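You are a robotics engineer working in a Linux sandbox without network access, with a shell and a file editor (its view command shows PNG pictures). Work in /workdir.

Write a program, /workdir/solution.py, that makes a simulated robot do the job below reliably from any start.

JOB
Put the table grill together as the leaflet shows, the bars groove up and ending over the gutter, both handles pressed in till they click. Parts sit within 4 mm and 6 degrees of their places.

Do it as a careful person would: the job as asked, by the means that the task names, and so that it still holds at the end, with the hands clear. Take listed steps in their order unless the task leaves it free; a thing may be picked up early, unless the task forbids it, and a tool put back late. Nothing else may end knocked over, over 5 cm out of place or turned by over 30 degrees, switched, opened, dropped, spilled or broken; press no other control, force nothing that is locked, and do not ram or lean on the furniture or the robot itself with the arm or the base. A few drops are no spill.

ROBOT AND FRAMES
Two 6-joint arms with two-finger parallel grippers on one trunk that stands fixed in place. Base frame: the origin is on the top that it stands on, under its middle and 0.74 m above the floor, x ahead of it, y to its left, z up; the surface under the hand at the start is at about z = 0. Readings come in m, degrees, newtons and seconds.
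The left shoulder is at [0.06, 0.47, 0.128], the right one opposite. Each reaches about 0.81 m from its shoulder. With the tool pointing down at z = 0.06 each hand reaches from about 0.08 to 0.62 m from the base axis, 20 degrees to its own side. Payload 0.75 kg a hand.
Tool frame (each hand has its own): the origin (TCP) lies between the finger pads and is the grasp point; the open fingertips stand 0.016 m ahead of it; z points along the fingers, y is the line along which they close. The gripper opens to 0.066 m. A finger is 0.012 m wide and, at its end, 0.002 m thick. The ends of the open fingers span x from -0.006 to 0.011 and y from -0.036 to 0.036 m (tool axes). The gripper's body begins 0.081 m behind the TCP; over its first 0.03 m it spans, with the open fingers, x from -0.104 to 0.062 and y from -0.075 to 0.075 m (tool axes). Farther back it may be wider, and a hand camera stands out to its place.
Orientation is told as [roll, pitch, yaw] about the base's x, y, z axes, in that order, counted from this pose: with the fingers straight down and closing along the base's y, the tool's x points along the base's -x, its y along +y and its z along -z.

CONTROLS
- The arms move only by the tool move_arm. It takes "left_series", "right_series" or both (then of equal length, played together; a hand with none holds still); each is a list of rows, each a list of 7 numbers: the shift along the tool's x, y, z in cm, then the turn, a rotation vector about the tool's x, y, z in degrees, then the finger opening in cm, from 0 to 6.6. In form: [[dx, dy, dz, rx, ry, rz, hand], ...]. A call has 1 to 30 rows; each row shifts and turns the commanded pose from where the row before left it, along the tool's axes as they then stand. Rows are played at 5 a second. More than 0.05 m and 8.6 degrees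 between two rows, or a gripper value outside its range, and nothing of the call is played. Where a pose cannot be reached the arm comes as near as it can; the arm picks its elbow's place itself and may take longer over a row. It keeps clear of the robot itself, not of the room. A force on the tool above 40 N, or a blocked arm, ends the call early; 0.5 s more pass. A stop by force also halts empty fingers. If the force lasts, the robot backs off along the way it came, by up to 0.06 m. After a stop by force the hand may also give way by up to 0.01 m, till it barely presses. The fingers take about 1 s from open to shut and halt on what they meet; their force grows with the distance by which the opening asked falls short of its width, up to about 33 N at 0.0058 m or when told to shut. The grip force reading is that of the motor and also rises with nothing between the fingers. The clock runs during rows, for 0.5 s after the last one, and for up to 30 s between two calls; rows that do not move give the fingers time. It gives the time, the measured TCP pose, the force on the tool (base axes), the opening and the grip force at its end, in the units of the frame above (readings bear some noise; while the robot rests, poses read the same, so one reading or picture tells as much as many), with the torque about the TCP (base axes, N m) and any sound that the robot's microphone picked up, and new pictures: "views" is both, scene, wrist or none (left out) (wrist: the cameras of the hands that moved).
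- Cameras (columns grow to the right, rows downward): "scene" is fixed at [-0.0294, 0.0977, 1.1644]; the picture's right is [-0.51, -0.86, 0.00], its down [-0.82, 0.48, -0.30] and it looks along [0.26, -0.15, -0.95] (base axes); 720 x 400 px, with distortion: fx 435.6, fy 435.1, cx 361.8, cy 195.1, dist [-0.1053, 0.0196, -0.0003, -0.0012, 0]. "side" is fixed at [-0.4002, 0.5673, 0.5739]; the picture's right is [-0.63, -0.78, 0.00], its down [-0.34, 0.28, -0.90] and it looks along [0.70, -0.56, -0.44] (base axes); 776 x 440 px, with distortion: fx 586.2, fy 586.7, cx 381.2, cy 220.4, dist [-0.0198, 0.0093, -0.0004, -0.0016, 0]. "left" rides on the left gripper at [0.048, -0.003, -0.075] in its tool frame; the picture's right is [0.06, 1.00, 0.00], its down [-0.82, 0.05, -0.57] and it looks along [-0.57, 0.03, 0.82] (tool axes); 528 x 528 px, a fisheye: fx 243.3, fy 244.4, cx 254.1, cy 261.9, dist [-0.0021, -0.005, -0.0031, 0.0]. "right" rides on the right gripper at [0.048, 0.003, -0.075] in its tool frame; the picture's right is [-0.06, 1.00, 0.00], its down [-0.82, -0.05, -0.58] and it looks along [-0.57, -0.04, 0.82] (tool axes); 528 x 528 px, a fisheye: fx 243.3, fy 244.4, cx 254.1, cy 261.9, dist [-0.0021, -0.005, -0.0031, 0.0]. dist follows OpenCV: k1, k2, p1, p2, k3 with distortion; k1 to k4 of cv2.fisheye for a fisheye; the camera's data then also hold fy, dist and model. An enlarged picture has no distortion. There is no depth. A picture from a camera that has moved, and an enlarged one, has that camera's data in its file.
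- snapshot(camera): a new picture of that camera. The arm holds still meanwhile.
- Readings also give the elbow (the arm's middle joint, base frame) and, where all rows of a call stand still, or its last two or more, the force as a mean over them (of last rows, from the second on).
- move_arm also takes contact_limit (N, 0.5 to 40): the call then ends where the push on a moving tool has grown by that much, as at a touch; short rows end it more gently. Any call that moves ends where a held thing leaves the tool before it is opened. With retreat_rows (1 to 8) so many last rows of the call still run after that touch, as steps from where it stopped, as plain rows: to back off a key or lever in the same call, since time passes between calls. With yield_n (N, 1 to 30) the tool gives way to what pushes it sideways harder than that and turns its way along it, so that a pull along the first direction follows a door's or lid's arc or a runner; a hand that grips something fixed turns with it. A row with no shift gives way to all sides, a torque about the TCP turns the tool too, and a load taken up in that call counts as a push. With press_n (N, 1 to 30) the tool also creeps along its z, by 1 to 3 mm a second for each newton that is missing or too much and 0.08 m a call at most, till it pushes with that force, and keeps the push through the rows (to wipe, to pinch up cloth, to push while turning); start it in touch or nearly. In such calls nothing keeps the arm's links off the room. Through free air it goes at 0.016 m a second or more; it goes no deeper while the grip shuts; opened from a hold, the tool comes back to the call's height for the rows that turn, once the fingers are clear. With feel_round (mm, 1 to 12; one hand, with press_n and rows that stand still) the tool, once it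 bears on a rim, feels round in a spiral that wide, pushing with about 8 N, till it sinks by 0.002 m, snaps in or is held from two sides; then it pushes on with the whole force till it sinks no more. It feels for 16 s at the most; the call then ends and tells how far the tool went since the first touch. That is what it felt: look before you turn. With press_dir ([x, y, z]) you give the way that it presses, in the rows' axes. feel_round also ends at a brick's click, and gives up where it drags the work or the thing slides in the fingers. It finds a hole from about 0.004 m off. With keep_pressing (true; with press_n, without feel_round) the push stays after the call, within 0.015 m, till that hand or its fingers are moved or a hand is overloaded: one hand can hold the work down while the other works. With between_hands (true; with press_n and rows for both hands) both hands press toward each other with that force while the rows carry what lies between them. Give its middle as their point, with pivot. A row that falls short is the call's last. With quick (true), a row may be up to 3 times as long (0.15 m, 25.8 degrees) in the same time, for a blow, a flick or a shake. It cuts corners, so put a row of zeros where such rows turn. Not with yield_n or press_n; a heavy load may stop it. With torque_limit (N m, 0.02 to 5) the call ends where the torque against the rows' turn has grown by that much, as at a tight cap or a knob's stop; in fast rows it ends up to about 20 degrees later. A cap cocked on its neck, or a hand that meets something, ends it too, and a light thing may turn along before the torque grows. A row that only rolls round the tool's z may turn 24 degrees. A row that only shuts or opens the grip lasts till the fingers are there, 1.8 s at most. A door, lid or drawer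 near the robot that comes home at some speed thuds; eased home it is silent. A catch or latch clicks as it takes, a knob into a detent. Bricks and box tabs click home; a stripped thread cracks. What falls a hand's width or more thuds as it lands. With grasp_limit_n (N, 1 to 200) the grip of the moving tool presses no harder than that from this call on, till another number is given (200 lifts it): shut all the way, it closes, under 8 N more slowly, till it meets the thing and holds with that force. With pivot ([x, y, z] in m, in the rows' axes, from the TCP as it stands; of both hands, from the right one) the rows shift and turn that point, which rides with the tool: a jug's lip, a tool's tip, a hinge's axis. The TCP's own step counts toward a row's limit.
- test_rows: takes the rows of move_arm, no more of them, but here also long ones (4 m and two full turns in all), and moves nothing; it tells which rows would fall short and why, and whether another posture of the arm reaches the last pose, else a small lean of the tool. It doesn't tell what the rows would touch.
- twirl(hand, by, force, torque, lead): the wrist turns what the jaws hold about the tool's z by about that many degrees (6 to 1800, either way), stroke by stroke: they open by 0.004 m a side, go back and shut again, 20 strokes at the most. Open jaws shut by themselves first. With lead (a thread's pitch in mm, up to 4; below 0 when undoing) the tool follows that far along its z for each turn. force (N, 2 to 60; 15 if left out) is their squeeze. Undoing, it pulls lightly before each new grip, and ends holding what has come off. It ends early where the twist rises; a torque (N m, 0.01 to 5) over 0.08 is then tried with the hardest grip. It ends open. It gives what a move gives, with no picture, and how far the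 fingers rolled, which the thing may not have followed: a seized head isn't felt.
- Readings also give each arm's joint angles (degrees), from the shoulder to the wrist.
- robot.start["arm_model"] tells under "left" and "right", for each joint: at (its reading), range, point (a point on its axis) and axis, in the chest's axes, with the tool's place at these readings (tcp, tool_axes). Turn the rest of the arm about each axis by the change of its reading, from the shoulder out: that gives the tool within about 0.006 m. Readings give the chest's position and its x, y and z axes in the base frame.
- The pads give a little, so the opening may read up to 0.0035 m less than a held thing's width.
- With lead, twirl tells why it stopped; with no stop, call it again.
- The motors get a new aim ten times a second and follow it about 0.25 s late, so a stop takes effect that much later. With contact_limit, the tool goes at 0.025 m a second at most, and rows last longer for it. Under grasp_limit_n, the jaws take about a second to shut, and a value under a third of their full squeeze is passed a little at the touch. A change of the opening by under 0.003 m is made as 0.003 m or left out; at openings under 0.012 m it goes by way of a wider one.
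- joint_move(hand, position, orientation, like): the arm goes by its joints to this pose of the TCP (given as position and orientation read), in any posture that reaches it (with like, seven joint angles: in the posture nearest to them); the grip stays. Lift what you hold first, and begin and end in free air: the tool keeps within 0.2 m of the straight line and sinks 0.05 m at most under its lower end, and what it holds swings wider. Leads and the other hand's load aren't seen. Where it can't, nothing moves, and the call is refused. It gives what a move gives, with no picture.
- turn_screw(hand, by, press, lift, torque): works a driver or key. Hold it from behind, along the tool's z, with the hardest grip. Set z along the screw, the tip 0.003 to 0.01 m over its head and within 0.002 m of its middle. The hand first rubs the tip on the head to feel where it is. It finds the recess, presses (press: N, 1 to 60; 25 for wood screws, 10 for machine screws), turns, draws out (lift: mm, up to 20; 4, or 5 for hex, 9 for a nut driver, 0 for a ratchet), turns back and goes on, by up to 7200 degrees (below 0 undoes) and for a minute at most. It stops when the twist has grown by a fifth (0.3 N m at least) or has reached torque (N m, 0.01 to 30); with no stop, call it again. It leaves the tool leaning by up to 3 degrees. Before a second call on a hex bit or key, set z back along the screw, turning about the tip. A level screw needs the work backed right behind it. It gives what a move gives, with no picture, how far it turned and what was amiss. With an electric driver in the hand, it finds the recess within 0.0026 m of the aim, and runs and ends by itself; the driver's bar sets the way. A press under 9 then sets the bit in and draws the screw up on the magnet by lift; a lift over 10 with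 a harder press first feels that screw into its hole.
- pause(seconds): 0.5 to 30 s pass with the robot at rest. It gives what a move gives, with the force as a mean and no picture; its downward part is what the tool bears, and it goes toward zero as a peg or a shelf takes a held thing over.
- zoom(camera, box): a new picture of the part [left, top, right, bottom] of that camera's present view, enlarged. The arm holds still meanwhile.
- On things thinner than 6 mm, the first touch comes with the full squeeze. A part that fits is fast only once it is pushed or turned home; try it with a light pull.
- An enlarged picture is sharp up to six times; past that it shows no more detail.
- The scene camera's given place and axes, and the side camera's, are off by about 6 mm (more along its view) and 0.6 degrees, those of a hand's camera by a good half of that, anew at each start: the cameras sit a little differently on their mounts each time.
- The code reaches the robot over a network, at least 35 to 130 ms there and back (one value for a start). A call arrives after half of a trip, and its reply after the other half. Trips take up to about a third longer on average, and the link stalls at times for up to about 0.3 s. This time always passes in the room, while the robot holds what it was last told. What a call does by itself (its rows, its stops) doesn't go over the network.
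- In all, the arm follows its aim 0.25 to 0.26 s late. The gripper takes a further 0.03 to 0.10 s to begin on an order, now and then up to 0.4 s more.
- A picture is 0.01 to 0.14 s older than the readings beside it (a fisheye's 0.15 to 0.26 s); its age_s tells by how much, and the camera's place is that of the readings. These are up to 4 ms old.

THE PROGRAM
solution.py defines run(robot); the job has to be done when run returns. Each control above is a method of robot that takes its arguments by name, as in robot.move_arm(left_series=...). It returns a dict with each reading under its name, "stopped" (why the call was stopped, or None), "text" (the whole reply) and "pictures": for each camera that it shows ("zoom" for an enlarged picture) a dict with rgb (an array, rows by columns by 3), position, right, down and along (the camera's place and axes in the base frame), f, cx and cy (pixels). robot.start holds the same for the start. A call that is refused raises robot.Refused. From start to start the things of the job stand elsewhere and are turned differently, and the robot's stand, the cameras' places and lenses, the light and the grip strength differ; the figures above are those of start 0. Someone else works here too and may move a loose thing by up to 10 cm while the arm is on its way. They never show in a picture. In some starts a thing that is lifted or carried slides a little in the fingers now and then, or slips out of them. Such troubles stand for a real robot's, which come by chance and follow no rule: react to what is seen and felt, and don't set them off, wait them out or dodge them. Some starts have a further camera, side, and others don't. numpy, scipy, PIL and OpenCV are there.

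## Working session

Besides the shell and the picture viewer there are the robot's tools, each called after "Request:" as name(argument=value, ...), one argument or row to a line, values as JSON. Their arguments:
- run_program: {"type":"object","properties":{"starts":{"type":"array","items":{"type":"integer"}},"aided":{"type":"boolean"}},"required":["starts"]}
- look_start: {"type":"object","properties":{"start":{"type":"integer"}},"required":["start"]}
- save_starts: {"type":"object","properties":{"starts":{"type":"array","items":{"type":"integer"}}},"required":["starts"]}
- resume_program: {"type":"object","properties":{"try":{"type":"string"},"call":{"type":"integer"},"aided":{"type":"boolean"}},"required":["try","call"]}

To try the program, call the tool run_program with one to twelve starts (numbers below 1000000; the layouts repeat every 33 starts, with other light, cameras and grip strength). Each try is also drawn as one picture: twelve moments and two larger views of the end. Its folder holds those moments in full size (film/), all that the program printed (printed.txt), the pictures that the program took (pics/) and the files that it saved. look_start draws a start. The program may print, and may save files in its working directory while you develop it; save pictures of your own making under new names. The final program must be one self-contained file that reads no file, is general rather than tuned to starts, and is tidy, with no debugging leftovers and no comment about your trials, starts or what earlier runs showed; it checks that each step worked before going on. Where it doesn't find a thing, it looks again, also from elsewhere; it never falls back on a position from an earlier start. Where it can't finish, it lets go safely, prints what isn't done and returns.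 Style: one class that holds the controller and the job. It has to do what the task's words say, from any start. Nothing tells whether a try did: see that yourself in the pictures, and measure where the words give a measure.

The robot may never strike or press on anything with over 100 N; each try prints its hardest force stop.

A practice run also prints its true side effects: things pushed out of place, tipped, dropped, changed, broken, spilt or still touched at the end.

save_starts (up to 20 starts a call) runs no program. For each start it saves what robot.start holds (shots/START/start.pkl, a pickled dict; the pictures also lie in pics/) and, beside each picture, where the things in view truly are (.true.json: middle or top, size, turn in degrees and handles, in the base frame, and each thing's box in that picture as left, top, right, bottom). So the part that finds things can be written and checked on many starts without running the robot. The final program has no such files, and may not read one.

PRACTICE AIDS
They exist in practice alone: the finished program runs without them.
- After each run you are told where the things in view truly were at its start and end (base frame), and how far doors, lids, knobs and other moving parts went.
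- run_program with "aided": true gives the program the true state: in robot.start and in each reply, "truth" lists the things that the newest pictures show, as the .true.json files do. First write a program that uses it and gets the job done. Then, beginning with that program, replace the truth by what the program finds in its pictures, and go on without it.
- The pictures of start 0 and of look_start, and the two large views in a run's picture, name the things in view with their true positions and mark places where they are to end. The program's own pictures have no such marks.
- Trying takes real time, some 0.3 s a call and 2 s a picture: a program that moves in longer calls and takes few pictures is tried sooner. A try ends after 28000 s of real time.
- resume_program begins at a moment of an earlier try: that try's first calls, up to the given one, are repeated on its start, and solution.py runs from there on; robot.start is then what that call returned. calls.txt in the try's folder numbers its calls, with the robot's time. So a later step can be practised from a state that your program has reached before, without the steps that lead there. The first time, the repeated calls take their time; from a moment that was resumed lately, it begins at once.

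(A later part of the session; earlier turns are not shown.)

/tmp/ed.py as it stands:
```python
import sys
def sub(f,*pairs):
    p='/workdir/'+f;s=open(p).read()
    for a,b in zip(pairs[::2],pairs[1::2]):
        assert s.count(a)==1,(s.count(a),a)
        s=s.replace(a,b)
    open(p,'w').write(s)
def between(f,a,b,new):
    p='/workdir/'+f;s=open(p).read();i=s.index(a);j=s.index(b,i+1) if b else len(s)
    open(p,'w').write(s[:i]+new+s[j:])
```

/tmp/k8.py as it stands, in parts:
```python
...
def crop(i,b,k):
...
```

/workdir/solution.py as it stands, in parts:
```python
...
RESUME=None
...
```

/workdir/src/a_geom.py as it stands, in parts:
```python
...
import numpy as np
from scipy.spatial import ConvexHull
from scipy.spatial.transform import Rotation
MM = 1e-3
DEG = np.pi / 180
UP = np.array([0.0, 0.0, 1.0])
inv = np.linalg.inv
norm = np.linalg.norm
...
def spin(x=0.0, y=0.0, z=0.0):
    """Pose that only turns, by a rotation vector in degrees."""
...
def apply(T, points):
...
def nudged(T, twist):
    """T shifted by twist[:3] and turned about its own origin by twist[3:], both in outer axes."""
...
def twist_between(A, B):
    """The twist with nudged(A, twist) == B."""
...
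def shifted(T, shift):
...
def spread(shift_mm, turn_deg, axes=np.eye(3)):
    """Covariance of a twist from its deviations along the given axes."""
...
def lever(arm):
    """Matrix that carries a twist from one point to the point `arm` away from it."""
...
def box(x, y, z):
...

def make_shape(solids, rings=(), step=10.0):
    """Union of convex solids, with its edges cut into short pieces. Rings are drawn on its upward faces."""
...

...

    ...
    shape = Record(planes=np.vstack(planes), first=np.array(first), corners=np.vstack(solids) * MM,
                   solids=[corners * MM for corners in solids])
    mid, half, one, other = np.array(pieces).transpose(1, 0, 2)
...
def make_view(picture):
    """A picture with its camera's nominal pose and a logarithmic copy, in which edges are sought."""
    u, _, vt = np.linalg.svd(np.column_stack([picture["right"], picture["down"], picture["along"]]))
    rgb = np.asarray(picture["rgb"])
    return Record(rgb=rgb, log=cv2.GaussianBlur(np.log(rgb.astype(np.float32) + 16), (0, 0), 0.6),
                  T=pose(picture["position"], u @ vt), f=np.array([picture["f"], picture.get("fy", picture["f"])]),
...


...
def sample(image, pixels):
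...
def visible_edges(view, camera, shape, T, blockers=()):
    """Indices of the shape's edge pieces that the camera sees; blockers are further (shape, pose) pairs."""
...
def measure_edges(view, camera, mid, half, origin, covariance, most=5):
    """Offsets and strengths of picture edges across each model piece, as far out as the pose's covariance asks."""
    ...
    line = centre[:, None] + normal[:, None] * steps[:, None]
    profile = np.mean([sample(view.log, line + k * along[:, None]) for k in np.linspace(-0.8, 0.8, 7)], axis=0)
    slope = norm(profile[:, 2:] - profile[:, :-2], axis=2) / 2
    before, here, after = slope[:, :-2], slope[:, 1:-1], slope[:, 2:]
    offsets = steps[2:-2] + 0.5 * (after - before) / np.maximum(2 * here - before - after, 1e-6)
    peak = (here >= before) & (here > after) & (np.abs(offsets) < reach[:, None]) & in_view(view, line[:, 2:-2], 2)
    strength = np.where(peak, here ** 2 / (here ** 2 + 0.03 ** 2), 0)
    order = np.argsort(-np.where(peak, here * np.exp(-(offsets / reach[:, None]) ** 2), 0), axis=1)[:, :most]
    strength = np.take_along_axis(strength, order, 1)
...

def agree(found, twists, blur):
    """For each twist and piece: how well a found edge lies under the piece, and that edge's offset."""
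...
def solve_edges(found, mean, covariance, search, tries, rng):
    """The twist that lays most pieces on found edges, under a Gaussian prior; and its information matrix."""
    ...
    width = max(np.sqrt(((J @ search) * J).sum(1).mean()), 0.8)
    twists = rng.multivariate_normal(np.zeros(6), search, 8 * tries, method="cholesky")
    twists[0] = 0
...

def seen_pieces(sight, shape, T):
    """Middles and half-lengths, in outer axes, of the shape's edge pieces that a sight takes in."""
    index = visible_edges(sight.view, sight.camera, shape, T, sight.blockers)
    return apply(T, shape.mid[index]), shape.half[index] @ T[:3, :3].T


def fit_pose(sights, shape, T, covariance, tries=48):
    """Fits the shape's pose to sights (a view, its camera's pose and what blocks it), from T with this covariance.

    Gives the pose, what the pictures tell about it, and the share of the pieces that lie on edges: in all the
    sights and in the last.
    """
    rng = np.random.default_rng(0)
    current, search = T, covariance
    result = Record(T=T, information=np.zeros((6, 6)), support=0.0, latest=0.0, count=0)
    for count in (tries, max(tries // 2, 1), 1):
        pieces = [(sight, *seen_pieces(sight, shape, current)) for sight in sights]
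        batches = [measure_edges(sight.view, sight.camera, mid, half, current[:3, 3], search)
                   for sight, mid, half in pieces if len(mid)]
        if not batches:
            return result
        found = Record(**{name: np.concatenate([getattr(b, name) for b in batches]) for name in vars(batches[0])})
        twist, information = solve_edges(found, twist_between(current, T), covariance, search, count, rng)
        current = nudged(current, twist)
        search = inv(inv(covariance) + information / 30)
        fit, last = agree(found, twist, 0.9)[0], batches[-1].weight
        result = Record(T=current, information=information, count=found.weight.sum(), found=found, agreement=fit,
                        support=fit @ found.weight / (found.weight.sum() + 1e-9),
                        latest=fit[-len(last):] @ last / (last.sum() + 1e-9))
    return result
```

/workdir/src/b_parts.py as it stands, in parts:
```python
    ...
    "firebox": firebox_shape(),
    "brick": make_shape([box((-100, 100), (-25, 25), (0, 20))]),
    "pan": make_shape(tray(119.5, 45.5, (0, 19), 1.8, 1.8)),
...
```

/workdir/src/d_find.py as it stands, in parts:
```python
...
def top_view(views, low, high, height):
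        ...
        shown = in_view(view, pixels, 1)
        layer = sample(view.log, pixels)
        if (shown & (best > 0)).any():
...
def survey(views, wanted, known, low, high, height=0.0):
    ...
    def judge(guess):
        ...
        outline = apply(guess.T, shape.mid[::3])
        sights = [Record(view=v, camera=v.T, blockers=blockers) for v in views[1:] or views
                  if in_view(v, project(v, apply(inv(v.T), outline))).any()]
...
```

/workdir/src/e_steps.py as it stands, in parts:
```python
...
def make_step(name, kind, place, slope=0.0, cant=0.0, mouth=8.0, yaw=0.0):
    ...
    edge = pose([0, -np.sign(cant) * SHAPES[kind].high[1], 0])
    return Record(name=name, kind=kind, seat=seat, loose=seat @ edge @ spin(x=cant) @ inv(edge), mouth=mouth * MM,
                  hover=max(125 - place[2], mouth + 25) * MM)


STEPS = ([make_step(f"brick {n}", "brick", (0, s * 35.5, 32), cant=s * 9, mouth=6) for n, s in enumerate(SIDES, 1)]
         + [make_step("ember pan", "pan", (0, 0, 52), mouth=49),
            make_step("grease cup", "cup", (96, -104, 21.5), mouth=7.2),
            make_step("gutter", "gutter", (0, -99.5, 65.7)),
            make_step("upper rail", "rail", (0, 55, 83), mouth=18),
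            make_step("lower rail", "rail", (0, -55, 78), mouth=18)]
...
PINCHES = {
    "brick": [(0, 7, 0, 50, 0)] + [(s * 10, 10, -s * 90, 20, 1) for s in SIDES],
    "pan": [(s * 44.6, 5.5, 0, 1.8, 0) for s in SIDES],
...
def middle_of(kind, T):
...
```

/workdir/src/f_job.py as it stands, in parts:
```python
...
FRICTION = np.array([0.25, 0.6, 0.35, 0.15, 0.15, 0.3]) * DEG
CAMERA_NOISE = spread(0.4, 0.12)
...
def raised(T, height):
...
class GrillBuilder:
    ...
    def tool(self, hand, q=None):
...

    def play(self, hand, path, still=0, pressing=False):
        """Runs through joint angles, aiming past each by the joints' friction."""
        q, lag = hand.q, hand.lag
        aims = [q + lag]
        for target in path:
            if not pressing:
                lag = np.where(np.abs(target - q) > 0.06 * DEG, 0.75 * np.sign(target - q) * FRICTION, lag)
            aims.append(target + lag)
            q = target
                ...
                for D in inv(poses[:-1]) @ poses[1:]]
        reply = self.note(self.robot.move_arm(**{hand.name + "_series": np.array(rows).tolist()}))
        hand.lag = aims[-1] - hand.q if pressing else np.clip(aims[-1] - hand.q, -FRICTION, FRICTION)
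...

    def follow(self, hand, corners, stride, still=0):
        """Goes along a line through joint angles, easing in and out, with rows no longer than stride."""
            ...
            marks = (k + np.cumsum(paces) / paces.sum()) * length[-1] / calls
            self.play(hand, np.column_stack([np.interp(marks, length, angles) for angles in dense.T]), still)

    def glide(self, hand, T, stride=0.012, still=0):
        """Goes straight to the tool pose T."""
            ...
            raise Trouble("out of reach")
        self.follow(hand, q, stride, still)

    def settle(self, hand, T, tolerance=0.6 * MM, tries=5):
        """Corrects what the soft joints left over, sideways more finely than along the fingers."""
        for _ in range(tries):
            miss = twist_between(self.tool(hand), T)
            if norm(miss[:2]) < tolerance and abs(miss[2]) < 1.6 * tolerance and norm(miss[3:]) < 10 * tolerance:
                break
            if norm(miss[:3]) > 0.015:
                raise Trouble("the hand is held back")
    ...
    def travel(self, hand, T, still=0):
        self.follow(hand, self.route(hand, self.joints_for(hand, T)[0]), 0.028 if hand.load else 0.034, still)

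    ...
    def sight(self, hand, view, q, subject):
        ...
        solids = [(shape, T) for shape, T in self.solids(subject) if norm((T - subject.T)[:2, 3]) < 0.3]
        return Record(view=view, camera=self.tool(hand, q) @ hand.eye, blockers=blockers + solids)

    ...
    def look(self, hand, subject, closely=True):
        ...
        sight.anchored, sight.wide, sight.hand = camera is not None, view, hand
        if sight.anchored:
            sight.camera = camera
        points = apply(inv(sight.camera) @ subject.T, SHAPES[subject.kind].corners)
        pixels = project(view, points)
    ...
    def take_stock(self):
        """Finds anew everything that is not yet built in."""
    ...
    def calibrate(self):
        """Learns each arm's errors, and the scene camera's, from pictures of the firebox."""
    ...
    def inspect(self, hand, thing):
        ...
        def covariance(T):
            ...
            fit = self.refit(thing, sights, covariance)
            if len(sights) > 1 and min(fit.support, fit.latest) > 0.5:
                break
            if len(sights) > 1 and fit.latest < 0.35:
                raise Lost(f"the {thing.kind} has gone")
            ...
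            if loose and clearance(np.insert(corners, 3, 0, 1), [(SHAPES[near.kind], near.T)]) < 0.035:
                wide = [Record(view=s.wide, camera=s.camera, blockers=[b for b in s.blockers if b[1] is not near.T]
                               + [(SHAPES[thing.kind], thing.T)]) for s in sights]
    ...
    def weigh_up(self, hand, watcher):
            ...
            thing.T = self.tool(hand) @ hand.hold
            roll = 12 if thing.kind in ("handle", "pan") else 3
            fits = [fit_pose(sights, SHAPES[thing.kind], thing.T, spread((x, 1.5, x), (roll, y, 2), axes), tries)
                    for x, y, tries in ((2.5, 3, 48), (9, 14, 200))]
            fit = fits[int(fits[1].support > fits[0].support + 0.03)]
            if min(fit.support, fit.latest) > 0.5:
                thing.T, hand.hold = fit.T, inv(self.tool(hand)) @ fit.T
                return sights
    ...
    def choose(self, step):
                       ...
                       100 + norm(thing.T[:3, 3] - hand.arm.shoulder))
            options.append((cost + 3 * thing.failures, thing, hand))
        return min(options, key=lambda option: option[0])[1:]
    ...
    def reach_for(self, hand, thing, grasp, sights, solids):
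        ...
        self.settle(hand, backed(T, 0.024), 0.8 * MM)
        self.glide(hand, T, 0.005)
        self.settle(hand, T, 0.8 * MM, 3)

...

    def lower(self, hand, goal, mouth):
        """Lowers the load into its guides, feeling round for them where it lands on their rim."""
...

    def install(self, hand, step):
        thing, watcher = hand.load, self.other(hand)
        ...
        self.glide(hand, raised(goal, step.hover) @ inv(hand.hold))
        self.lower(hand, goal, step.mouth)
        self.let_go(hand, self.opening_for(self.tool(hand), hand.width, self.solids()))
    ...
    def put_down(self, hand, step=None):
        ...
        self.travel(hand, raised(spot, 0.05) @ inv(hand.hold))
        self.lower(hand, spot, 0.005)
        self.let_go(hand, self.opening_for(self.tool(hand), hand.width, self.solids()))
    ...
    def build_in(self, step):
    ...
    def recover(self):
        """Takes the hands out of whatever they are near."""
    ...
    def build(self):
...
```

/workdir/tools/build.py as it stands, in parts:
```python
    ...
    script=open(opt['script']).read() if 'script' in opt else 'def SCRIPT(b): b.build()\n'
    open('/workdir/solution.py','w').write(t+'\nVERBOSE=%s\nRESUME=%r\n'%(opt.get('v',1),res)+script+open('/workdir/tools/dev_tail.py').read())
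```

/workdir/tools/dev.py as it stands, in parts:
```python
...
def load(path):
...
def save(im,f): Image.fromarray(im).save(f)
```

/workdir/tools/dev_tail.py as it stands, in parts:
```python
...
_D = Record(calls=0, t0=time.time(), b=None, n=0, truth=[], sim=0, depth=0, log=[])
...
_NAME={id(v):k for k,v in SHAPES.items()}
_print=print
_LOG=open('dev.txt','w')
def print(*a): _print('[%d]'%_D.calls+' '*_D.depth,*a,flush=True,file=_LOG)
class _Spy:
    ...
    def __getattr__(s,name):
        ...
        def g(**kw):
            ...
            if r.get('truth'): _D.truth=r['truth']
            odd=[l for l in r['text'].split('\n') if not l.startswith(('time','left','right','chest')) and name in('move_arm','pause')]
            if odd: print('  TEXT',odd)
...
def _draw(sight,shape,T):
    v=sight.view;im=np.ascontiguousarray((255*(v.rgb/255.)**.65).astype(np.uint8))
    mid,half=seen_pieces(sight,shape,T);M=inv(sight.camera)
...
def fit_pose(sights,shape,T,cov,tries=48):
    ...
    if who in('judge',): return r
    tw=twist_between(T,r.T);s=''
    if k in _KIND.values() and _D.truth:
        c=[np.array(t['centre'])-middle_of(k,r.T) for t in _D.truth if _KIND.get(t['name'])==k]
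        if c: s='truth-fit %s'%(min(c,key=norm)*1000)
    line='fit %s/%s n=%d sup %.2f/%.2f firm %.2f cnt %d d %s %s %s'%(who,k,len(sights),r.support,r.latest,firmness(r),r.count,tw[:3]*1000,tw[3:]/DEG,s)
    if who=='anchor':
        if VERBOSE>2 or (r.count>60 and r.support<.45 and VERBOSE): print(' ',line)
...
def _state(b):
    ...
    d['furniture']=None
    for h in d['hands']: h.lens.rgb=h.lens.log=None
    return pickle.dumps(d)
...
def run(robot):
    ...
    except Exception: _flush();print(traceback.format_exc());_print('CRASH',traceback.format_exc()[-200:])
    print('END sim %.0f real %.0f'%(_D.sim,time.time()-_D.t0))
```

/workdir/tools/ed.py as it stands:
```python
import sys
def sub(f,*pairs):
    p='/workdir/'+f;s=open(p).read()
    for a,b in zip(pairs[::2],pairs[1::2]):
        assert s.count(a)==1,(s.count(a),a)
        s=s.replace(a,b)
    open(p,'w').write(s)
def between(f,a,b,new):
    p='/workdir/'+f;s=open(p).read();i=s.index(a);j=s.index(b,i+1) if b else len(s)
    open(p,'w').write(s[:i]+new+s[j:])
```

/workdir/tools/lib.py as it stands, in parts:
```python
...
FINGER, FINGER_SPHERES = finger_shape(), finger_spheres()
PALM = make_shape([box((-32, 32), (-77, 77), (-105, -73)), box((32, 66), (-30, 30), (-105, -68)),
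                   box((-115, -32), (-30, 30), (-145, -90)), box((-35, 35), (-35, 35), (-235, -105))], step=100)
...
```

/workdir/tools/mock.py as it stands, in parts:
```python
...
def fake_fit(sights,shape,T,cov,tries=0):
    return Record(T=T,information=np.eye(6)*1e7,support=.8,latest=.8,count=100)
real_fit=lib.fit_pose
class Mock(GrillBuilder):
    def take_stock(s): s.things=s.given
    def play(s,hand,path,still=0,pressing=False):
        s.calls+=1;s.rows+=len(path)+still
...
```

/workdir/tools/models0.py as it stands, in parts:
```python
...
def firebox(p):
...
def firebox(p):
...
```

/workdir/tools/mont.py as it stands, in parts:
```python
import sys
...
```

```bash
cd /workdir; sed -n '4,200p' runs/013_start0/dev.txt | cut -c1-230 | grep -v "^  File\|^    " | head -120
```

```text
[56]    fit refit/brick n=1 sup 0.85/0.85 firm 0.55 cnt 69 d [ 1.1  3.6 -3.4] [ 2.  -0.6  0.1] truth-fit [-3.4 -5.4  4.4]
[56]    fit refit/brick n=2 sup 0.71/0.69 firm 0.66 cnt 138 d [-0.6 -0.5  0.2] [-0.3 -0.6  0. ] truth-fit [-1.7 -1.8  0.8]
[56]    fit inspect/brick n=2 sup 0.76/0.86 firm 0.66 cnt 94 d [-1.4  0.  -1. ] [ 0.5 -0.4  0.2] truth-fit [-0.9 -1.9  2. ]
[56]  plan_pick brick brick 1 right cost 2.2 at [ 0.  0. 23.] z [ 0. -0. -1.]
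[59]    fit reach_for/brick n=1 sup 0.94/0.94 firm 0.85 cnt 50 d [ 0.4  0.2 -1.2] [ 0.4 -0.7  0.1] truth-fit [-2.  -1.9  2. ]
[59]  settle right [-0.1  0.2  0.3] [-0.1 -0.3 -0.1] lag [-0.1  0.6  0.2  0.1  0.  -0.3] F [ 0.7 -0.2  0.1]
[61]  settle right [-0.6  0.3  0.4] [0.1 0.1 0. ] lag [-0.2  0.5  0.2 -0.1  0.1 -0.1] F [0.  0.5 1.2]
[62]  close_on right brick gap 49.8
[63] install right brick 1
[68]    fit weigh_up/brick n=2 sup 0.61/0.62 firm 0.37 cnt 102 d [-0.1 -0.1  3.1] [ 2.9  1.4 -0. ] truth-fit [-2.4 -1.3 -0.3]
[68]    fit weigh_up/brick n=2 sup 0.60/0.56 firm 0.49 cnt 106 d [ 0.  -0.6  2.1] [-0.2  0.8  0.2] truth-fit [-2.4 -1.4  0.7]
[79]  settle right [ 0.3  0.1 -0.6] [ 0.1 -0.1 -0.1] lag [ 0.2  0.4 -0.3  0.1  0.1 -0.3] F [-1.1 -1.5 -3.2]
[81]  settle right [0.1 0.9 3.6] [ 0.2 -0.2  0.1] lag [-0.2  0.6  0.3  0.1 -0.1 -0.2] F [-1.5 -1.   7.4]
[86]    fit verify/brick n=2 sup 0.75/0.73 firm 0.66 cnt 105 d [-2.   3.2  2.5] [3.5 0.8 0.1] truth-fit [-0.8 -1.2 -0.5]
[86]  TROUBLE the brick does not sit right ['verify']
[86] brick 1: the brick does not sit right
[86] recover 
[87] pick brick 1
[95]    fit refit/brick n=1 sup 0.92/0.92 firm 0.86 cnt 59 d [ 0.7 -1.  -0.4] [-0.5  0.2  0. ] truth-fit [-1.6 -1.   2.4]
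[95]    fit refit/brick n=2 sup 0.80/0.74 firm 0.73 cnt 122 d [1.1 0.7 1.9] [0.1 0.2 0.1] truth-fit [-2.  -2.6  0.1]
[95]  plan_pick brick brick 1 right cost 17.1 at [25.1 -0.  23.1] z [-0.6  0.  -0.8]
[98]    fit reach_for/brick n=1 sup 0.88/0.88 firm 0.84 cnt 49 d [-0.1 -0.9 -2. ] [ 0.2  0.6 -0.1] truth-fit [-2.1 -1.7  2.1]
[100]  settle right [-0.3  0.1 -0.7] [ 0.   0.1 -0. ] lag [ 0.2  0.3  0.1  0.   0.1 -0.2] F [-0.8 -0.4  1. ]
[101]  settle right [ 0.1  0.3 -0.3] [-0.1 -0.4  0.1] lag [-0.   0.6  0.2  0.1  0.1 -0.3] F [0.9 0.5 2.2]
[102]  close_on right brick gap 49.6
[103] hand_over right 
[109]    fit weigh_up/brick n=2 sup 0.67/0.62 firm 0.64 cnt 101 d [ 0.1 -2.6 -1.5] [0.5 0.2 1.8] truth-fit [-3.7 -2.1  1.4]
[109]    fit weigh_up/brick n=2 sup 0.67/0.62 firm 0.64 cnt 101 d [ 0.1 -2.6 -1.5] [0.5 0.2 1.8] truth-fit [-3.7 -2.1  1.4]
[112]    fit reach_for/brick n=1 sup 0.80/0.80 firm 0.66 cnt 43 d [ 0.1 -0.8  2.1] [-0.7  0.  -0.6] truth-fit [-3.2 -1.2 -0.9]
[116]  settle left [ 0.5 -0.3 -0.8] [-0.2 -0.2 -0.1] lag [-0.2 -0.6  0.3  0.  -0.1 -0.3] F [ 1.7 -0.9  0.2]
[120]  settle left [-0.7 -0.8  0.4] [ 0.  -0.1 -0.2] lag [ 0.2  0.5  0.3 -0.1 -0.1 -0.1] F [-0.5 -0.4 -0.4]
[121]  close_on left brick gap 49.8
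[124] hand_over left 
[129]    fit weigh_up/brick n=2 sup 0.72/0.82 firm 0.48 cnt 111 d [-1.3  3.5  0.8] [ 1.2 -0.1 -1.4] truth-fit [-1.6 -4.2  1.8]
[129]    fit weigh_up/brick n=2 sup 0.71/0.81 firm 0.48 cnt 111 d [-1.3  3.5  0.8] [ 1.2 -0.1 -1.4] truth-fit [-1.6 -4.2  1.8]
[132]    fit reach_for/brick n=1 sup 0.87/0.87 firm 0.80 cnt 49 d [-0.6 -1.  -0.6] [-0.3  0.1 -0.5] truth-fit [-1.8 -4.   0.4]
[137]  settle right [ 0.3  0.8 -0.4] [-0.1 -0.1 -0.1] lag [-0.2 -0.5 -0.1 -0.   0.1  0.3] F [-0.3  0.5 -0.8]
[138]  settle right [-0.2 -0.2  0.2] [ 0.1  0.2 -0. ] lag [ 0.2  0.5 -0.3 -0.1 -0.1 -0.3] F [-1.2 -1.8 -0.7]
[139]  close_on right brick gap 49.8
[142] install right brick 1
[149]    fit weigh_up/brick n=2 sup 0.70/0.59 firm 0.51 cnt 91 d [-1.6  1.4  2.2] [ 4.6  1.2 -0.2] truth-fit [-2.2 -1.8  1.2]
[149]    fit weigh_up/brick n=2 sup 0.72/0.86 firm 0.53 cnt 86 d [-2.2 -0.3  4.7] [-0.6  0.6 -0.1] truth-fit [-1.5 -1.  -1.2]
[167]  settle right [1.2 3.2 4.7] [ 1.  -0.5  0.1] lag [-0.2  0.6  0.3  0.1  0.1  0.2] F [ 1.5  4.4 37.6]
[168]    TEXT ['stops so far: 1, the hardest at 41 N', 'stopped in row 7 (right hand): the force on the tool passed its limit at 41 N (the readings are from after the stop); the commanded pose is now the measured one']
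[168]  TROUBLE stopped in row 7 (right hand): the force on the tool passed its limit at 41 N (the readings are from after the stop); the commanded pose is now the measured one ['install', 'lower', 'glide', 'follow', 'play']
[168] brick 1: stopped in row 7 (right hand): the force on the tool passed its limit at 41 N (the readings are from after the stop); the commanded pose is now the measured one
[168] recover 
[169]    TEXT ['stops so far: 1, the hardest at 41 N']
[169] hand_over right 
[170]    TEXT ['stops so far: 1, the hardest at 41 N']
[171]    TEXT ['stops so far: 1, the hardest at 41 N']
[172]    TEXT ['stops so far: 1, the hardest at 41 N']
[173]    TEXT ['stops so far: 1, the hardest at 41 N']
[176]    TEXT ['stops so far: 1, the hardest at 41 N']
[178]    fit weigh_up/brick n=2 sup 0.59/0.44 firm 0.46 cnt 108 d [ 1.7 -7.1 -2.2] [-8.5  0.1  5.7] truth-fit [-3.5 -3.8  1.6]
[178]    fit weigh_up/brick n=2 sup 0.45/0.29 firm 0.29 cnt 107 d [ 0.8 -7.6  0.9] [-0.3  0.2  0. ] truth-fit [-1.7 -3.1 -0.1]
[178]    fit weigh_up/brick n=3 sup 0.56/0.53 firm 0.44 cnt 156 d [ 1.  -7.2 -2.7] [-8.7  0.1  5.7] truth-fit [-2.9 -3.5  1. ]
[178]    fit weigh_up/brick n=3 sup 0.72/0.82 firm 0.62 cnt 157 d [ -0.9 -10.2  -1.6] [-11.5  -0.4   8.8] truth-fit [-1.5 -0.6 -0.6]
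[179]    TEXT ['stops so far: 1, the hardest at 41 N']
[181]    TEXT ['stops so far: 1, the hardest at 41 N']
[181]    fit reach_for/brick n=1 sup 0.71/0.71 firm 0.69 cnt 48 d [ 0.6 -1.6 -0.2] [ 0.   0.7 -0. ] truth-fit [-2.   0.5 -0.4]
[182]    TEXT ['stops so far: 1, the hardest at 41 N']
[183]    TEXT ['stops so far: 1, the hardest at 41 N']
[183]  settle left [0.2 0.5 0.1] [ 0.1  0.3 -0. ] lag [-0.2  0.5 -0.3 -0.1  0.1  0.3] F [-1.   1.4 -0.1]
[184]    TEXT ['stops so far: 1, the hardest at 41 N']
[185]    TEXT ['stops so far: 1, the hardest at 41 N']
[186]    TEXT ['stops so far: 1, the hardest at 41 N']
[186]  settle left [ 0.6 -0.2  0.5] [-0.1 -0.   0. ] lag [-0.2  0.3 -0.1 -0.1 -0.1  0.3] F [-1.5  2.3 -0.5]
[187]    TEXT ['stops so far: 1, the hardest at 41 N']
[187]  close_on left brick gap 49.8
[188]    TEXT ['stops so far: 1, the hardest at 41 N']
[189]    TEXT ['stops so far: 1, the hardest at 41 N']
[190]    TEXT ['stops so far: 1, the hardest at 41 N']
[190] hand_over left 
[191]    TEXT ['stops so far: 1, the hardest at 41 N']
[192]    TEXT ['stops so far: 1, the hardest at 41 N']
[193]    TEXT ['stops so far: 1, the hardest at 41 N']
[196]    fit weigh_up/brick n=2 sup 0.67/0.64 firm 0.63 cnt 113 d [0.6 1.2 1.7] [ 0.5  0.5 -0.6] truth-fit [-1.7 -1.3 -1.1]
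[196]    fit weigh_up/brick n=2 sup 0.66/0.63 firm 0.63 cnt 113 d [0.6 1.2 1.7] [ 0.5  0.5 -0.6] truth-fit [-1.7 -1.3 -1.1]
[197]    TEXT ['stops so far: 1, the hardest at 41 N']
[199]    TEXT ['stops so far: 1, the hardest at 41 N']
[199]    fit reach_for/brick n=1 sup 0.89/0.89 firm 0.80 cnt 50 d [-0.9  1.  -2.6] [-0.   0.1 -0.8] truth-fit [-1.6 -3.8  0.5]
[200]    TEXT ['stops so far: 1, the hardest at 41 N']
[201]    TEXT ['stops so far: 1, the hardest at 41 N']
[202]    TEXT ['stops so far: 1, the hardest at 41 N']
[203]    TEXT ['stops so far: 1, the hardest at 41 N']
[204]    TEXT ['stops so far: 1, the hardest at 41 N']
[204]  settle right [-0.3  0.1 -2.1] [-0.2  0.2 -0. ] lag [ 0.1 -0.4 -0.3  0.   0.1 -0.2] F [ 0.9  0.5 -1.3]
[205]    TEXT ['stops so far: 1, the hardest at 41 N']
[206]    TEXT ['stops so far: 1, the hardest at 41 N']
[207]    TEXT ['stops so far: 1, the hardest at 41 N']
[208]    TEXT ['stops so far: 1, the hardest at 41 N']
[208]  settle right [-1.1  0.4  1.3] [ 0.1 -0.1  0.3] lag [-0.2  0.4  0.3  0.1 -0.1 -0.3] F [-0.8 -1.5  1. ]
[209]    TEXT ['stops so far: 1, the hardest at 41 N']
[209]  close_on right brick gap 49.8
[210]    TEXT ['stops so far: 1, the hardest at 41 N']
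[211]    TEXT ['stops so far: 1, the hardest at 41 N']
[212]    TEXT ['stops so far: 1, the hardest at 41 N']
[212] hand_over right 
[213]    TEXT ['stops so far: 1, the hardest at 41 N']
[214]    TEXT ['stops so far: 1, the hardest at 41 N']
[215]    TEXT ['stops so far: 1, the hardest at 41 N']
[216]    TEXT ['stops so far: 1, the hardest at 41 N']
[218]    fit weigh_up/brick n=2 sup 0.72/0.87 firm 0.62 cnt 107 d [ 0.1 -2.7 -0.5] [-0.3 -0.  -0.8] truth-fit [-1.7 -0.  -0.8]
[218]    fit weigh_up/brick n=2 sup 0.73/0.87 firm 0.63 cnt 107 d [ 0.1 -2.7 -0.5] [-0.3 -0.  -0.8] truth-fit [-1.7 -0.  -0.8]
[219]    TEXT ['stops so far: 1, the hardest at 41 N']
[220]    TEXT ['stops so far: 1, the hardest at 41 N']
[221]    TEXT ['stops so far: 1, the hardest at 41 N']
[223]    TEXT ['stops so far: 1, the hardest at 41 N']
[223]    fit reach_for/brick n=1 sup 0.87/0.87 firm 0.76 cnt 49 d [ 1.7  2.5 -0.7] [-0.1  0.5  0.4] truth-fit [-2.9 -2.  -0.6]
[224]    TEXT ['stops so far: 1, the hardest at 41 N']
[225]    TEXT ['stops so far: 1, the hardest at 41 N']
[225]  settle left [0.2 0.6 0.8] [-0.  -0.1  0. ] lag [-0.2  0.5 -0.2 -0.  -0.1 -0.2] F [-2.1  0.5 -0.7]
[226]    TEXT ['stops so far: 1, the hardest at 41 N']
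[227]    TEXT ['stops so far: 1, the hardest at 41 N']
[228]    TEXT ['stops so far: 1, the hardest at 41 N']
[229]    TEXT ['stops so far: 1, the hardest at 41 N']
[229]  settle left [-0.2 -0.4  2.2] [-0.3 -0.3 -0. ] lag [-0.   0.5  0.3  0.1  0.1 -0.3] F [-0.1  0.5  0.1]
[230]    TEXT ['stops so far: 1, the hardest at 41 N']
[230]  close_on left brick gap 49.8
```

```bash
cd /workdir; ls runs/013_start0/*.jpg | head -8; python3 tools/mont.py /tmp/m013a.png 1 1 runs/013_start0/o0068*.jpg runs/013_start0/o0086*.jpg
```

```text
runs/013_start0/o0056_refit_brick.jpg
runs/013_start0/o0059_reach_for_brick.jpg
runs/013_start0/o0068_weigh_up_brick.jpg
runs/013_start0/o0086_verify_brick.jpg
runs/013_start0/o0095_refit_brick.jpg
runs/013_start0/o0098_reach_for_brick.jpg
runs/013_start0/o0109_weigh_up_brick.jpg
runs/013_start0/o0112_reach_for_brick.jpg
```

View /tmp/m013a.png

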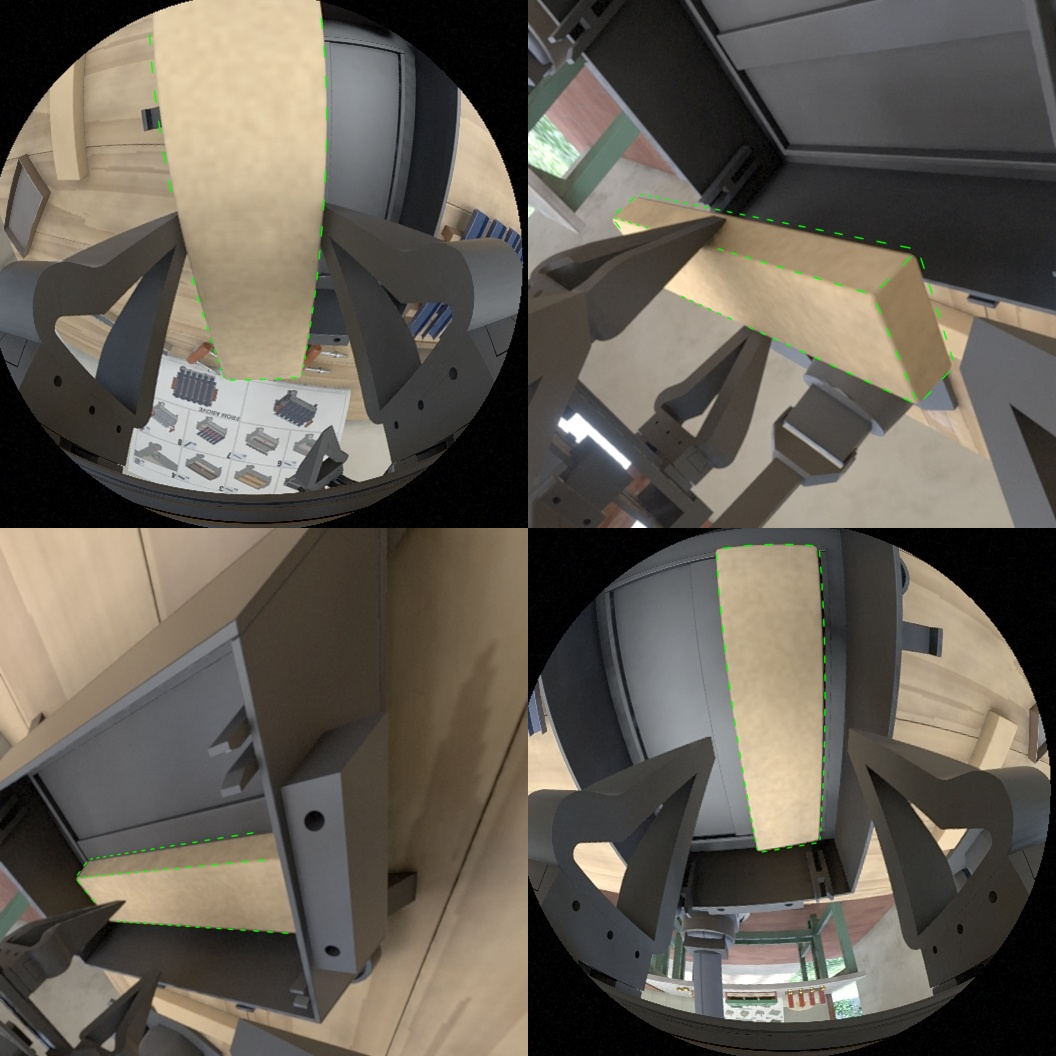

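```bash
cd /workdir; ls runs/013_start0/pics | sed -n '1,400p' | grep png | tr '\n' ' ' | cut -c1-900; python3 - <<'E'
from PIL import Image
import numpy as np,glob
f=sorted(glob.glob('runs/013_start0/pics/06[5-8]_zoom.png'))[0]
im=Image.open(f);a=np.array(im.crop((290,210,450,410)).resize((640,800),Image.BICUBIC))
Image.fromarray((255*(a/255.)**.6).astype(np.uint8)).resize((480,600)).save('/tmp/m013b.png')
E
```

```text
000_left.png 000_right.png 000_scene.png 000_side.png 007_scene.png 008_zoom.png 009_zoom.png 010_zoom.png 011_zoom.png 012_zoom.png 013_zoom.png 014_zoom.png 015_zoom.png 016_zoom.png 017_zoom.png 022_left.png 025_left.png 027_left.png 030_left.png 032_left.png 035_left.png 037_left.png 040_left.png 045_right.png 048_right.png 050_right.png 053_right.png 055_right.png 058_right.png 060_right.png 063_right.png 068_right.png 071_right.png 073_right.png 083_left.png 084_zoom.png 085_right.png 105_left.png 106_zoom.png 107_right.png 113_right.png 114_zoom.png 116_right.png 117_zoom.png 120_right.png 131_left.png 132_zoom.png 133_right.png 136_left.png 155_right.png 156_left.png 158_right.png 176_left.png 177_zoom.png 178_right.png 208_left.png 209_right.png 211_left.png 212_zoom.png 214_left.png 229_right.png 230_zoom.png 231_left.png 233_right.png 254_left.png 255_right.png 260_left.png 27Traceback (most recent call last):
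  File "<stdin>", line 3, in <module>
IndexError: list index out of range
```

View /tmp/m013b.png

```text
The path /tmp/m013b.png does not exist. Please provide a valid path.
```

```bash
cd /workdir; sed -n '1,22p' runs/013_start0/calls.txt | tr '\n' ';'; tail -1 runs/013_start0/calls.txt; tail -1 runs/013_start0/dev.txt; python3 - <<'E'
from PIL import Image
import numpy as np,glob
im=Image.open('runs/013_start0/pics/084_zoom.png');a=np.array(im.crop((290,210,450,410)).resize((640,800),Image.BICUBIC))
Image.fromarray((255*(a/255.)**.6).astype(np.uint8)).resize((480,600)).save('/tmp/m013b.png')
E
```

```text
1 4.4 s move_arm;2 8.8 s move_arm;3 13.1 s move_arm;4 17.5 s move_arm;5 17.6 s snapshot;6 17.6 s zoom;7 17.7 s zoom;8 17.8 s zoom;9 17.9 s zoom;10 17.9 s zoom;11 18.0 s zoom;12 18.1 s zoom;13 18.1 s zoom;14 18.2 s zoom;15 18.3 s zoom;16 32.9 s move_arm;17 38.0 s move_arm;18 38.1 s snapshot;19 43.5 s move_arm;20 43.6 s snapshot;21 47.5 s move_arm;22 47.5 s snapshot;304 655.8 s snapshot
[304] END sim 656 real 618
```

View /tmp/m013b.png

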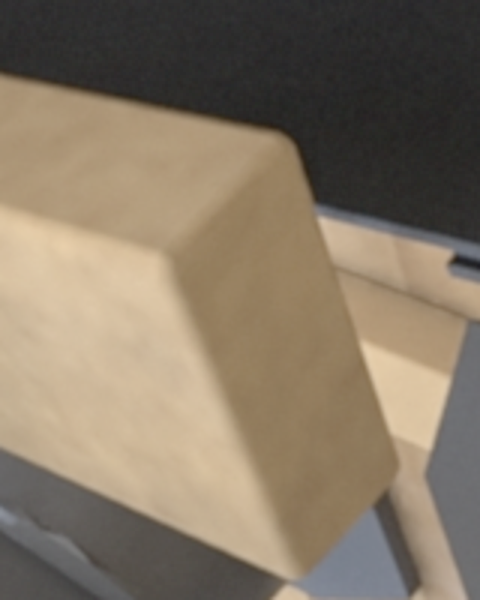

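```bash
cd /workdir; python3 - <<'E'
import sys;sys.path.insert(0,'tools')
from ed import *
G='src/a_geom.py'
sub(G,"from scipy.spatial import ConvexHull","from scipy.linalg import block_diag\nfrom scipy.spatial import ConvexHull",
"def make_shape(solids, rings=(), step=10.0):","def make_shape(solids, rings=(), step=10.0, rounding=0.0):",
"solids=[corners * MM for corners in solids])","solids=[corners * MM for corners in solids], rounding=rounding * MM)",
'''    """A picture with its camera's nominal pose and a logarithmic copy, in which edges are sought."""''','''    """A picture, slightly smoothed, with its camera's nominal pose and lens."""''',
'''    rgb = np.asarray(picture["rgb"])
    return Record(rgb=rgb, log=cv2.GaussianBlur(np.log(rgb.astype(np.float32) + 16), (0, 0), 0.6),''','''    rgb = np.asarray(picture["rgb"], np.float32)
    return Record(image=cv2.GaussianBlur(rgb + 16, (0, 0), 0.6),''',
"sample(view.log, line + k","sample(view.image, line + k",
'''    slope = norm(profile[:, 2:] - profile[:, :-2], axis=2) / 2
''','''    rise = (profile[:, 2:] - profile[:, :-2]) / 2
    slope, contrast = norm(rise, axis=2), norm(rise / profile[:, 1:-1], axis=2)[:, 1:-1]
''',
"np.where(peak, here ** 2 / (here ** 2 + 0.03 ** 2), 0)","np.where(peak, contrast ** 2 / (contrast ** 2 + 0.03 ** 2), 0)",
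"np.where(peak, here * np.exp(","np.where(peak, contrast * np.exp(",
"rng.multivariate_normal(np.zeros(6), search,","rng.multivariate_normal(np.zeros(len(mean)), search,")
between(G,'def seen_pieces',None,'''def seen_pieces(sight, shape, T):
    """Middles and half-lengths, in outer axes, of the shape's edge pieces that a sight takes in."""
    index = visible_edges(sight.view, sight.camera, shape, T, sight.blockers)
    mid, half, one, other = (v[index] for v in (shape.mid, shape.half, shape.one, shape.other))
    if shape.rounding:
        rays = apply(inv(T), sight.camera[:3, 3]) - mid
        outline = (((rays * one).sum(1) > 0) ^ ((rays * other).sum(1) > 0))[:, None]
        out = np.where(outline, np.cross(rays, half), one + other)
        out *= np.sign((out * (one + other)).sum(1, keepdims=True)) / norm(out, axis=1, keepdims=True)
        mid = mid + shape.rounding * (out - one - other)
    return apply(T, mid), half @ T[:3, :3].T


def fit_pose(sights, shape, T, covariance, tries=48):
    """Fits the shape's pose to sights, starting from T with this covariance.

    A sight holds a view, its camera's pose, the doubt in that pose (or None) and what blocks the view. Gives the
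    pose, what the pictures tell about it, and the share of the pieces that lie on edges: in all and in each sight.
    """
    rng, blocks = np.random.default_rng(0), [covariance]
    mixes = np.tile(np.eye(6, 6 + 6 * sum(sight.doubt is not None for sight in sights)), (len(sights), 1, 1))
    for sight, mix in zip(sights, mixes):
        if sight.doubt is not None:
            mix[:, 6 * len(blocks):6 * len(blocks) + 6] = np.eye(6)
            from_camera = lever((T - sight.camera)[:3, 3])
            blocks.append(from_camera @ sight.doubt @ from_camera.T)
    prior = search = block_diag(*blocks)
    state = np.zeros(len(prior))
    result = Record(T=T, information=np.zeros((6, 6)), support=0.0, each=np.zeros(len(sights)), count=0)
    for count in (tries, max(tries // 2, 1), 1):
        batches = []
        for number, (sight, mix) in enumerate(zip(sights, mixes)):
            apparent = nudged(T, mix @ state)
            mid, half = seen_pieces(sight, shape, apparent)
            if len(mid):
                batch = measure_edges(sight.view, sight.camera, mid, half, apparent[:3, 3], mix @ search @ mix.T)
                batch.jacobian, batch.sight = batch.jacobian @ mix, np.full(len(mid), number)
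                batches.append(batch)
        if not batches:
            return result
        found = Record(**{name: np.concatenate([getattr(b, name) for b in batches]) for name in vars(batches[0])})
        change, information = solve_edges(found, -state, prior, search, count, rng)
        state, search = state + change, inv(inv(prior) + information / 30)
        fit = agree(found, change, 0.9)[0]
        held, every = (np.bincount(found.sight, w, len(sights)) for w in (fit * found.weight, found.weight))
        result = Record(T=nudged(T, state[:6]), information=information[:6, :6], found=found, agreement=fit,
                        count=every.sum(), support=held.sum() / (every.sum() + 1e-9), each=(held + 1.5) / (every + 3))
    return result
''')
sub('src/b_parts.py','"brick": make_shape([box((-100, 100), (-25, 25), (0, 20))]),','"brick": make_shape([box((-100, 100), (-25, 25), (0, 20))], rounding=1.3),')
sub('src/d_find.py',"layer = sample(view.log, pixels)","layer = np.log(sample(view.image, pixels))","Record(view=v, camera=v.T, blockers=blockers)","Record(view=v, camera=v.T, doubt=None, blockers=blockers)")
sub('src/e_steps.py','"brick": [(0, 7, 0, 50, 0)] +','"brick": [(0, 7, 0, 50, 0), (0, 9, 10, 50, 5), (0, 9, -10, 50, 5)] +',
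'''    return Record(name=name, kind=kind, seat=seat, loose=seat @ edge @ spin(x=cant) @ inv(edge), mouth=mouth * MM,
''','''    return Record(name=name, kind=kind, seat=seat, loose=seat @ edge @ spin(x=cant) @ inv(edge), mouth=mouth * MM,
                  lead=np.sign(cant) * np.array([0, 2.5 * MM, 0]),
''')
J='src/f_job.py'
sub(J,'''        q, lag = hand.q, hand.lag
        aims = [q + lag]
        for target in path:
            if not pressing:
                lag = np.where(np.abs(target - q) > 0.06 * DEG, 0.75 * np.sign(target - q) * FRICTION, lag)
''','''        q, lag = hand.q, np.clip(hand.lag, -FRICTION, FRICTION)
        aims = [q + hand.lag]
        for target in path:
            lag = np.where(np.abs(target - q) > 0.06 * DEG, 0.75 * np.sign(target - q) * FRICTION, lag)
''',
"def play(self, hand, path, still=0, pressing=False):","def play(self, hand, path, still=0, pressing=False, **options):",
"np.array(rows).tolist()}))","np.array(rows).tolist()}, **options))",
"def follow(self, hand, corners, stride, still=0):","def follow(self, hand, corners, stride, **options):",
"for angles in dense.T]), still)","for angles in dense.T]), **options)",
"def glide(self, hand, T, stride=0.012, still=0):","def glide(self, hand, T, stride=0.012, **options):",
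"self.follow(hand, q, stride, still)","self.follow(hand, q, stride, **options)",
"0.028 if hand.load else 0.034, still)","0.028 if hand.load else 0.034, still=still)",
'''        for _ in range(tries):
            miss = twist_between(self.tool(hand), T)
''','''        pushed = np.zeros(3)
        for _ in range(tries):
            miss = twist_between(self.tool(hand), T)
            pushed += miss[:3]
''',"if norm(miss[:3]) > 0.015:","if norm(pushed) > 0.014:",
"camera=self.tool(hand, q) @ hand.eye, blockers","camera=self.tool(hand, q) @ hand.eye, doubt=None, blockers",
'''        if sight.anchored:
            sight.camera = camera
''','''        sight.camera, sight.doubt = (camera, CAMERA_NOISE) if sight.anchored else (sight.camera, 6 * CAMERA_NOISE)
''',
"if len(sights) > 1 and min(fit.support, fit.latest) > 0.5:","if len(sights) > 1 and fit.each[-2:].min() > 0.5:",
"fit.latest < 0.35","fit.each[-1] < 0.35",
"Record(view=s.wide, camera=s.camera, blockers","Record(view=s.wide, camera=s.camera, doubt=None, blockers",
"if min(fit.support, fit.latest) > 0.5:\n                thing.T, hand.hold","if min(fit.support, fit.each[-1]) > 0.5:\n                thing.T, hand.hold",
"spread((x, 1.5, x), (roll, y, 2), axes), tries)\n                    for x, y, tries in ((2.5, 3, 48), (9, 14, 200))]",
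"spread((x, x / 2, x), (roll + y / 3, y, y / 2), axes), tries)\n                    for x, y, tries in ((2.5, 3, 48), (9, 14, 200))]",
'roll = 12 if thing.kind in ("handle", "pan") else 3','roll = 10 if thing.kind in ("handle", "pan") else 1',
"options.append((cost + 3 * thing.failures, thing, hand))","astray = middle_of(thing.kind, thing.T)[2] > 0.03 and norm((thing.T - self.firebox.T)[:2, 3]) < 0.16\n            options.append((cost + 3 * thing.failures - 200 * astray, thing, hand))",
"        self.glide(hand, T, 0.005)\n        self.settle(hand, T, 0.8 * MM, 3)","        self.glide(hand, T, 0.005)\n        self.settle(hand, T, 0.8 * MM, 2)",
"self.lower(hand, goal, step.mouth)","self.lower(hand, goal, step.mouth, self.firebox.T[:3, :3] @ step.lead)",
"self.lower(hand, spot, 0.005)","self.lower(hand, spot, 0.005, np.zeros(3))")
between(J,'    def lower(','    def install(','''    def lower(self, hand, goal, mouth, lead):
        """Lowers the load into its guides, `lead` to the side, feeling round for them where it lands on their rim."""
        T = shifted(goal @ inv(hand.hold), lead)
        self.glide(hand, raised(T, mouth + 0.004))
        self.settle(hand, raised(T, mouth + 0.004), 0.4 * MM, 8)
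        for height in np.linspace(mouth, -0.002, int(mouth / 0.012) + 2)[1:]:
            self.glide(hand, raised(T, height), 0.003, pressing=True)
            print("lower", height, twist_between(T, self.tool(hand))[:3] * 1000)
            if (self.tool(hand) - T)[2, 3] > max(height, -0.001) + 0.003:
                down = (-self.tool(hand)[2, :3]).tolist()
                self.play(hand, [hand.q])
                self.play(hand, [], still=2, press_n=6, press_dir=down, feel_round=4)
                print("felt", twist_between(T, self.tool(hand))[:3] * 1000)
        if lead.any():
            self.glide(hand, shifted(T, -1.8 * lead - 0.001 * UP), 0.002, pressing=True)
            print("slid", twist_between(T, self.tool(hand))[:3] * 1000)
        self.play(hand, [hand.q])

''')
D='tools/dev_tail.py'
sub(D,"(255*(v.rgb/255.)**.65)","(255*np.clip((v.image-16)/255.,0,1)**.65)",
"sup %.2f/%.2f firm %.2f cnt %d d %s %s %s'%(who,k,len(sights),r.support,r.latest,","sup %.2f/%s firm %.2f cnt %d d %s %s %s'%(who,k,len(sights),r.support,'/'.join('%.2f'%e for e in r.each),",
"l.startswith(('time','left','right','chest'))","l.startswith(('time','left','right','chest','stops so far'))",
"h.lens.rgb=h.lens.log=None","h.lens.image=None",
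"    tw=twist_between(T,r.T);s=''\n","""    tw=twist_between(T,r.T);s=''
    fr=sys._getframe(1).f_locals;h=fr.get('hand') if who=='anchor' else None
    _D.dump.append(dict(who=who,call=_D.calls,kind=k,T=T,cov=cov,tries=tries,out=r.T,support=r.support,count=r.count,truth=_D.truth,
        hand=h and (h.name,h.q-h.offsets,h.load and h.load.kind,h.lag),
        sights=[(x.view.number,x.camera,x.doubt,[(_NAME[id(a)],b) for a,b in x.blockers]) for x in sights]))
""",
"_print=print\n","""_NAME.update({id(FINGER):'FINGER',id(PALM):'PALM',id(LINK):'LINK'});_D.dump=[];_D.pics=[]
_mv=make_view
def make_view(p):
    v=_mv(p);v.number=len(_D.pics);q=dict(p);q['rgb']=cv2.imencode('.jpg',np.asarray(p['rgb'])[...,::-1],[1,95])[1];_D.pics.append(q);return v
_print=print
""",
"    print('END sim","    pickle.dump((_D.dump,_D.pics,{k:v for k,v in robot.start.items() if k!='pictures'}),open('dump.pkl','wb'))\n    print('END sim")
sub('tools/build.py',"h.lens.rgb=h.lens.log=None","h.lens.image=None")
sub('tools/mock.py',"latest=.8","each=np.full(len(sights),.8)","still=0,pressing=False)","still=0,pressing=False,**kw)")
E
cat > /tmp/s_skip.py <<'E'
def SCRIPT(b):
    if not RESUME:
        b.take_stock();b.calibrate()
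    for step in STEPS:
        if step.name in b.placed: continue
        for _ in range(3):
            try:
                b.build_in(step);break
            except Trouble as t:
                b.recover()
                if isinstance(t,Lost): b.take_stock()
        else: return
E
python3 tools/build.py dev v=1 script=/tmp/s_skip.py; OMP_NUM_THREADS=1 python3 tools/t_survey.py 2>&1 | grep -v "leaflet\|bar rack"
```

```text
runs/005_start0/log.pkl 14.7s
runs/005_start2/log.pkl 11.4s
runs/006_start1/log.pkl 12.2s
runs/006_start12/log.pkl 11.2s
runs/006_start13/log.pkl 11.7s
runs/006_start19/log.pkl 10.4s
runs/006_start3/log.pkl 11.1s
runs/006_start4/log.pkl 12.2s
  handle [0.53 0.12 0.06] 0.64  err 49 tilt 8/85 BAD
  MISSED handle [0.55 0.13 0.01]
runs/006_start5/log.pkl 10.6s
```

Request:
run_program(
  starts=[0],
  aided=true,
)

```text
start 0: the program ran to its end; ended at 363 s after 172 calls; force stops 0; side effects: gr brick is still touched; picture: runs/014_start0/film.png
truly, at the start (base frame, m): grill firebox middle [0.232, -0.052, 0.051], turned 10.0 degrees; fire brick middle [0.289, -0.236, 0.01], turned -3.0 degrees; fire brick middle [0.167, -0.317, 0.01], turned 0.0 degrees; ember pan middle [0.338, -0.515, 0.01], turned -50.0 degrees; grease cup middle [0.438, -0.044, 0.017], turned 95.0 degrees; grease gutter middle [0.557, -0.311, 0.009], turned -108.0 degrees; notched rail middle [0.46, 0.25, 0.02], turned -90.0 degrees; notched rail middle [0.546, 0.283, 0.015], turned -74.0 degrees; grooved grill bar middle [0.438, 0.437, 0.009], turned -89.0 degrees; grooved grill bar middle [0.315, 0.307, 0.019], turned -90.0 degrees; grooved grill bar middle [0.315, 0.269, 0.019], turned -90.0 degrees; grooved grill bar middle [0.315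, 0.231, 0.019], turned -90.0 degrees; grooved grill bar middle [0.315, 0.193, 0.019], turned -90.0 degrees; grooved grill bar middle [0.315, 0.155, 0.019], turned -90.0 degrees; wooden grill handle middle [0.522, 0.06, 0.007], turned 81.0 degrees; wooden grill handle middle [0.584, -0.125, 0.011], turned -119.0 degrees
truly, at the end (base frame, m): grill firebox middle [0.232, -0.052, 0.051], turned 10.0 degrees; fire brick middle [0.233, -0.064, 0.042], turned -170.0 degrees; fire brick middle [0.384, 0.099, 0.415], turned -164.0 degrees; ember pan middle [0.338, -0.515, 0.01], turned -50.0 degrees; grease cup middle [0.438, -0.044, 0.017], turned 95.0 degrees; grease gutter middle [0.557, -0.311, 0.009], turned -108.0 degrees; notched rail middle [0.46, 0.25, 0.02], turned -90.0 degrees; notched rail middle [0.546, 0.283, 0.015], turned -74.0 degrees; grooved grill bar middle [0.438, 0.437, 0.009], turned -89.0 degrees; grooved grill bar middle [0.315, 0.307, 0.019], turned -90.0 degrees; grooved grill bar middle [0.315, 0.269, 0.019], turned -90.0 degrees; grooved grill bar middle [0.315, 0.231, 0.019], turned -90.0 degrees; grooved grill bar middle [0.315, 0.193, 0.019], turned -90.0 degrees; grooved grill bar middle [0.315, 0.155, 0.019], turned -90.0 degrees; wooden grill handle middle [0.522, 0.06, 0.007], turned 81.0 degrees; wooden grill handle middle [0.584, -0.125, 0.011], turned -119.0 degrees
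```

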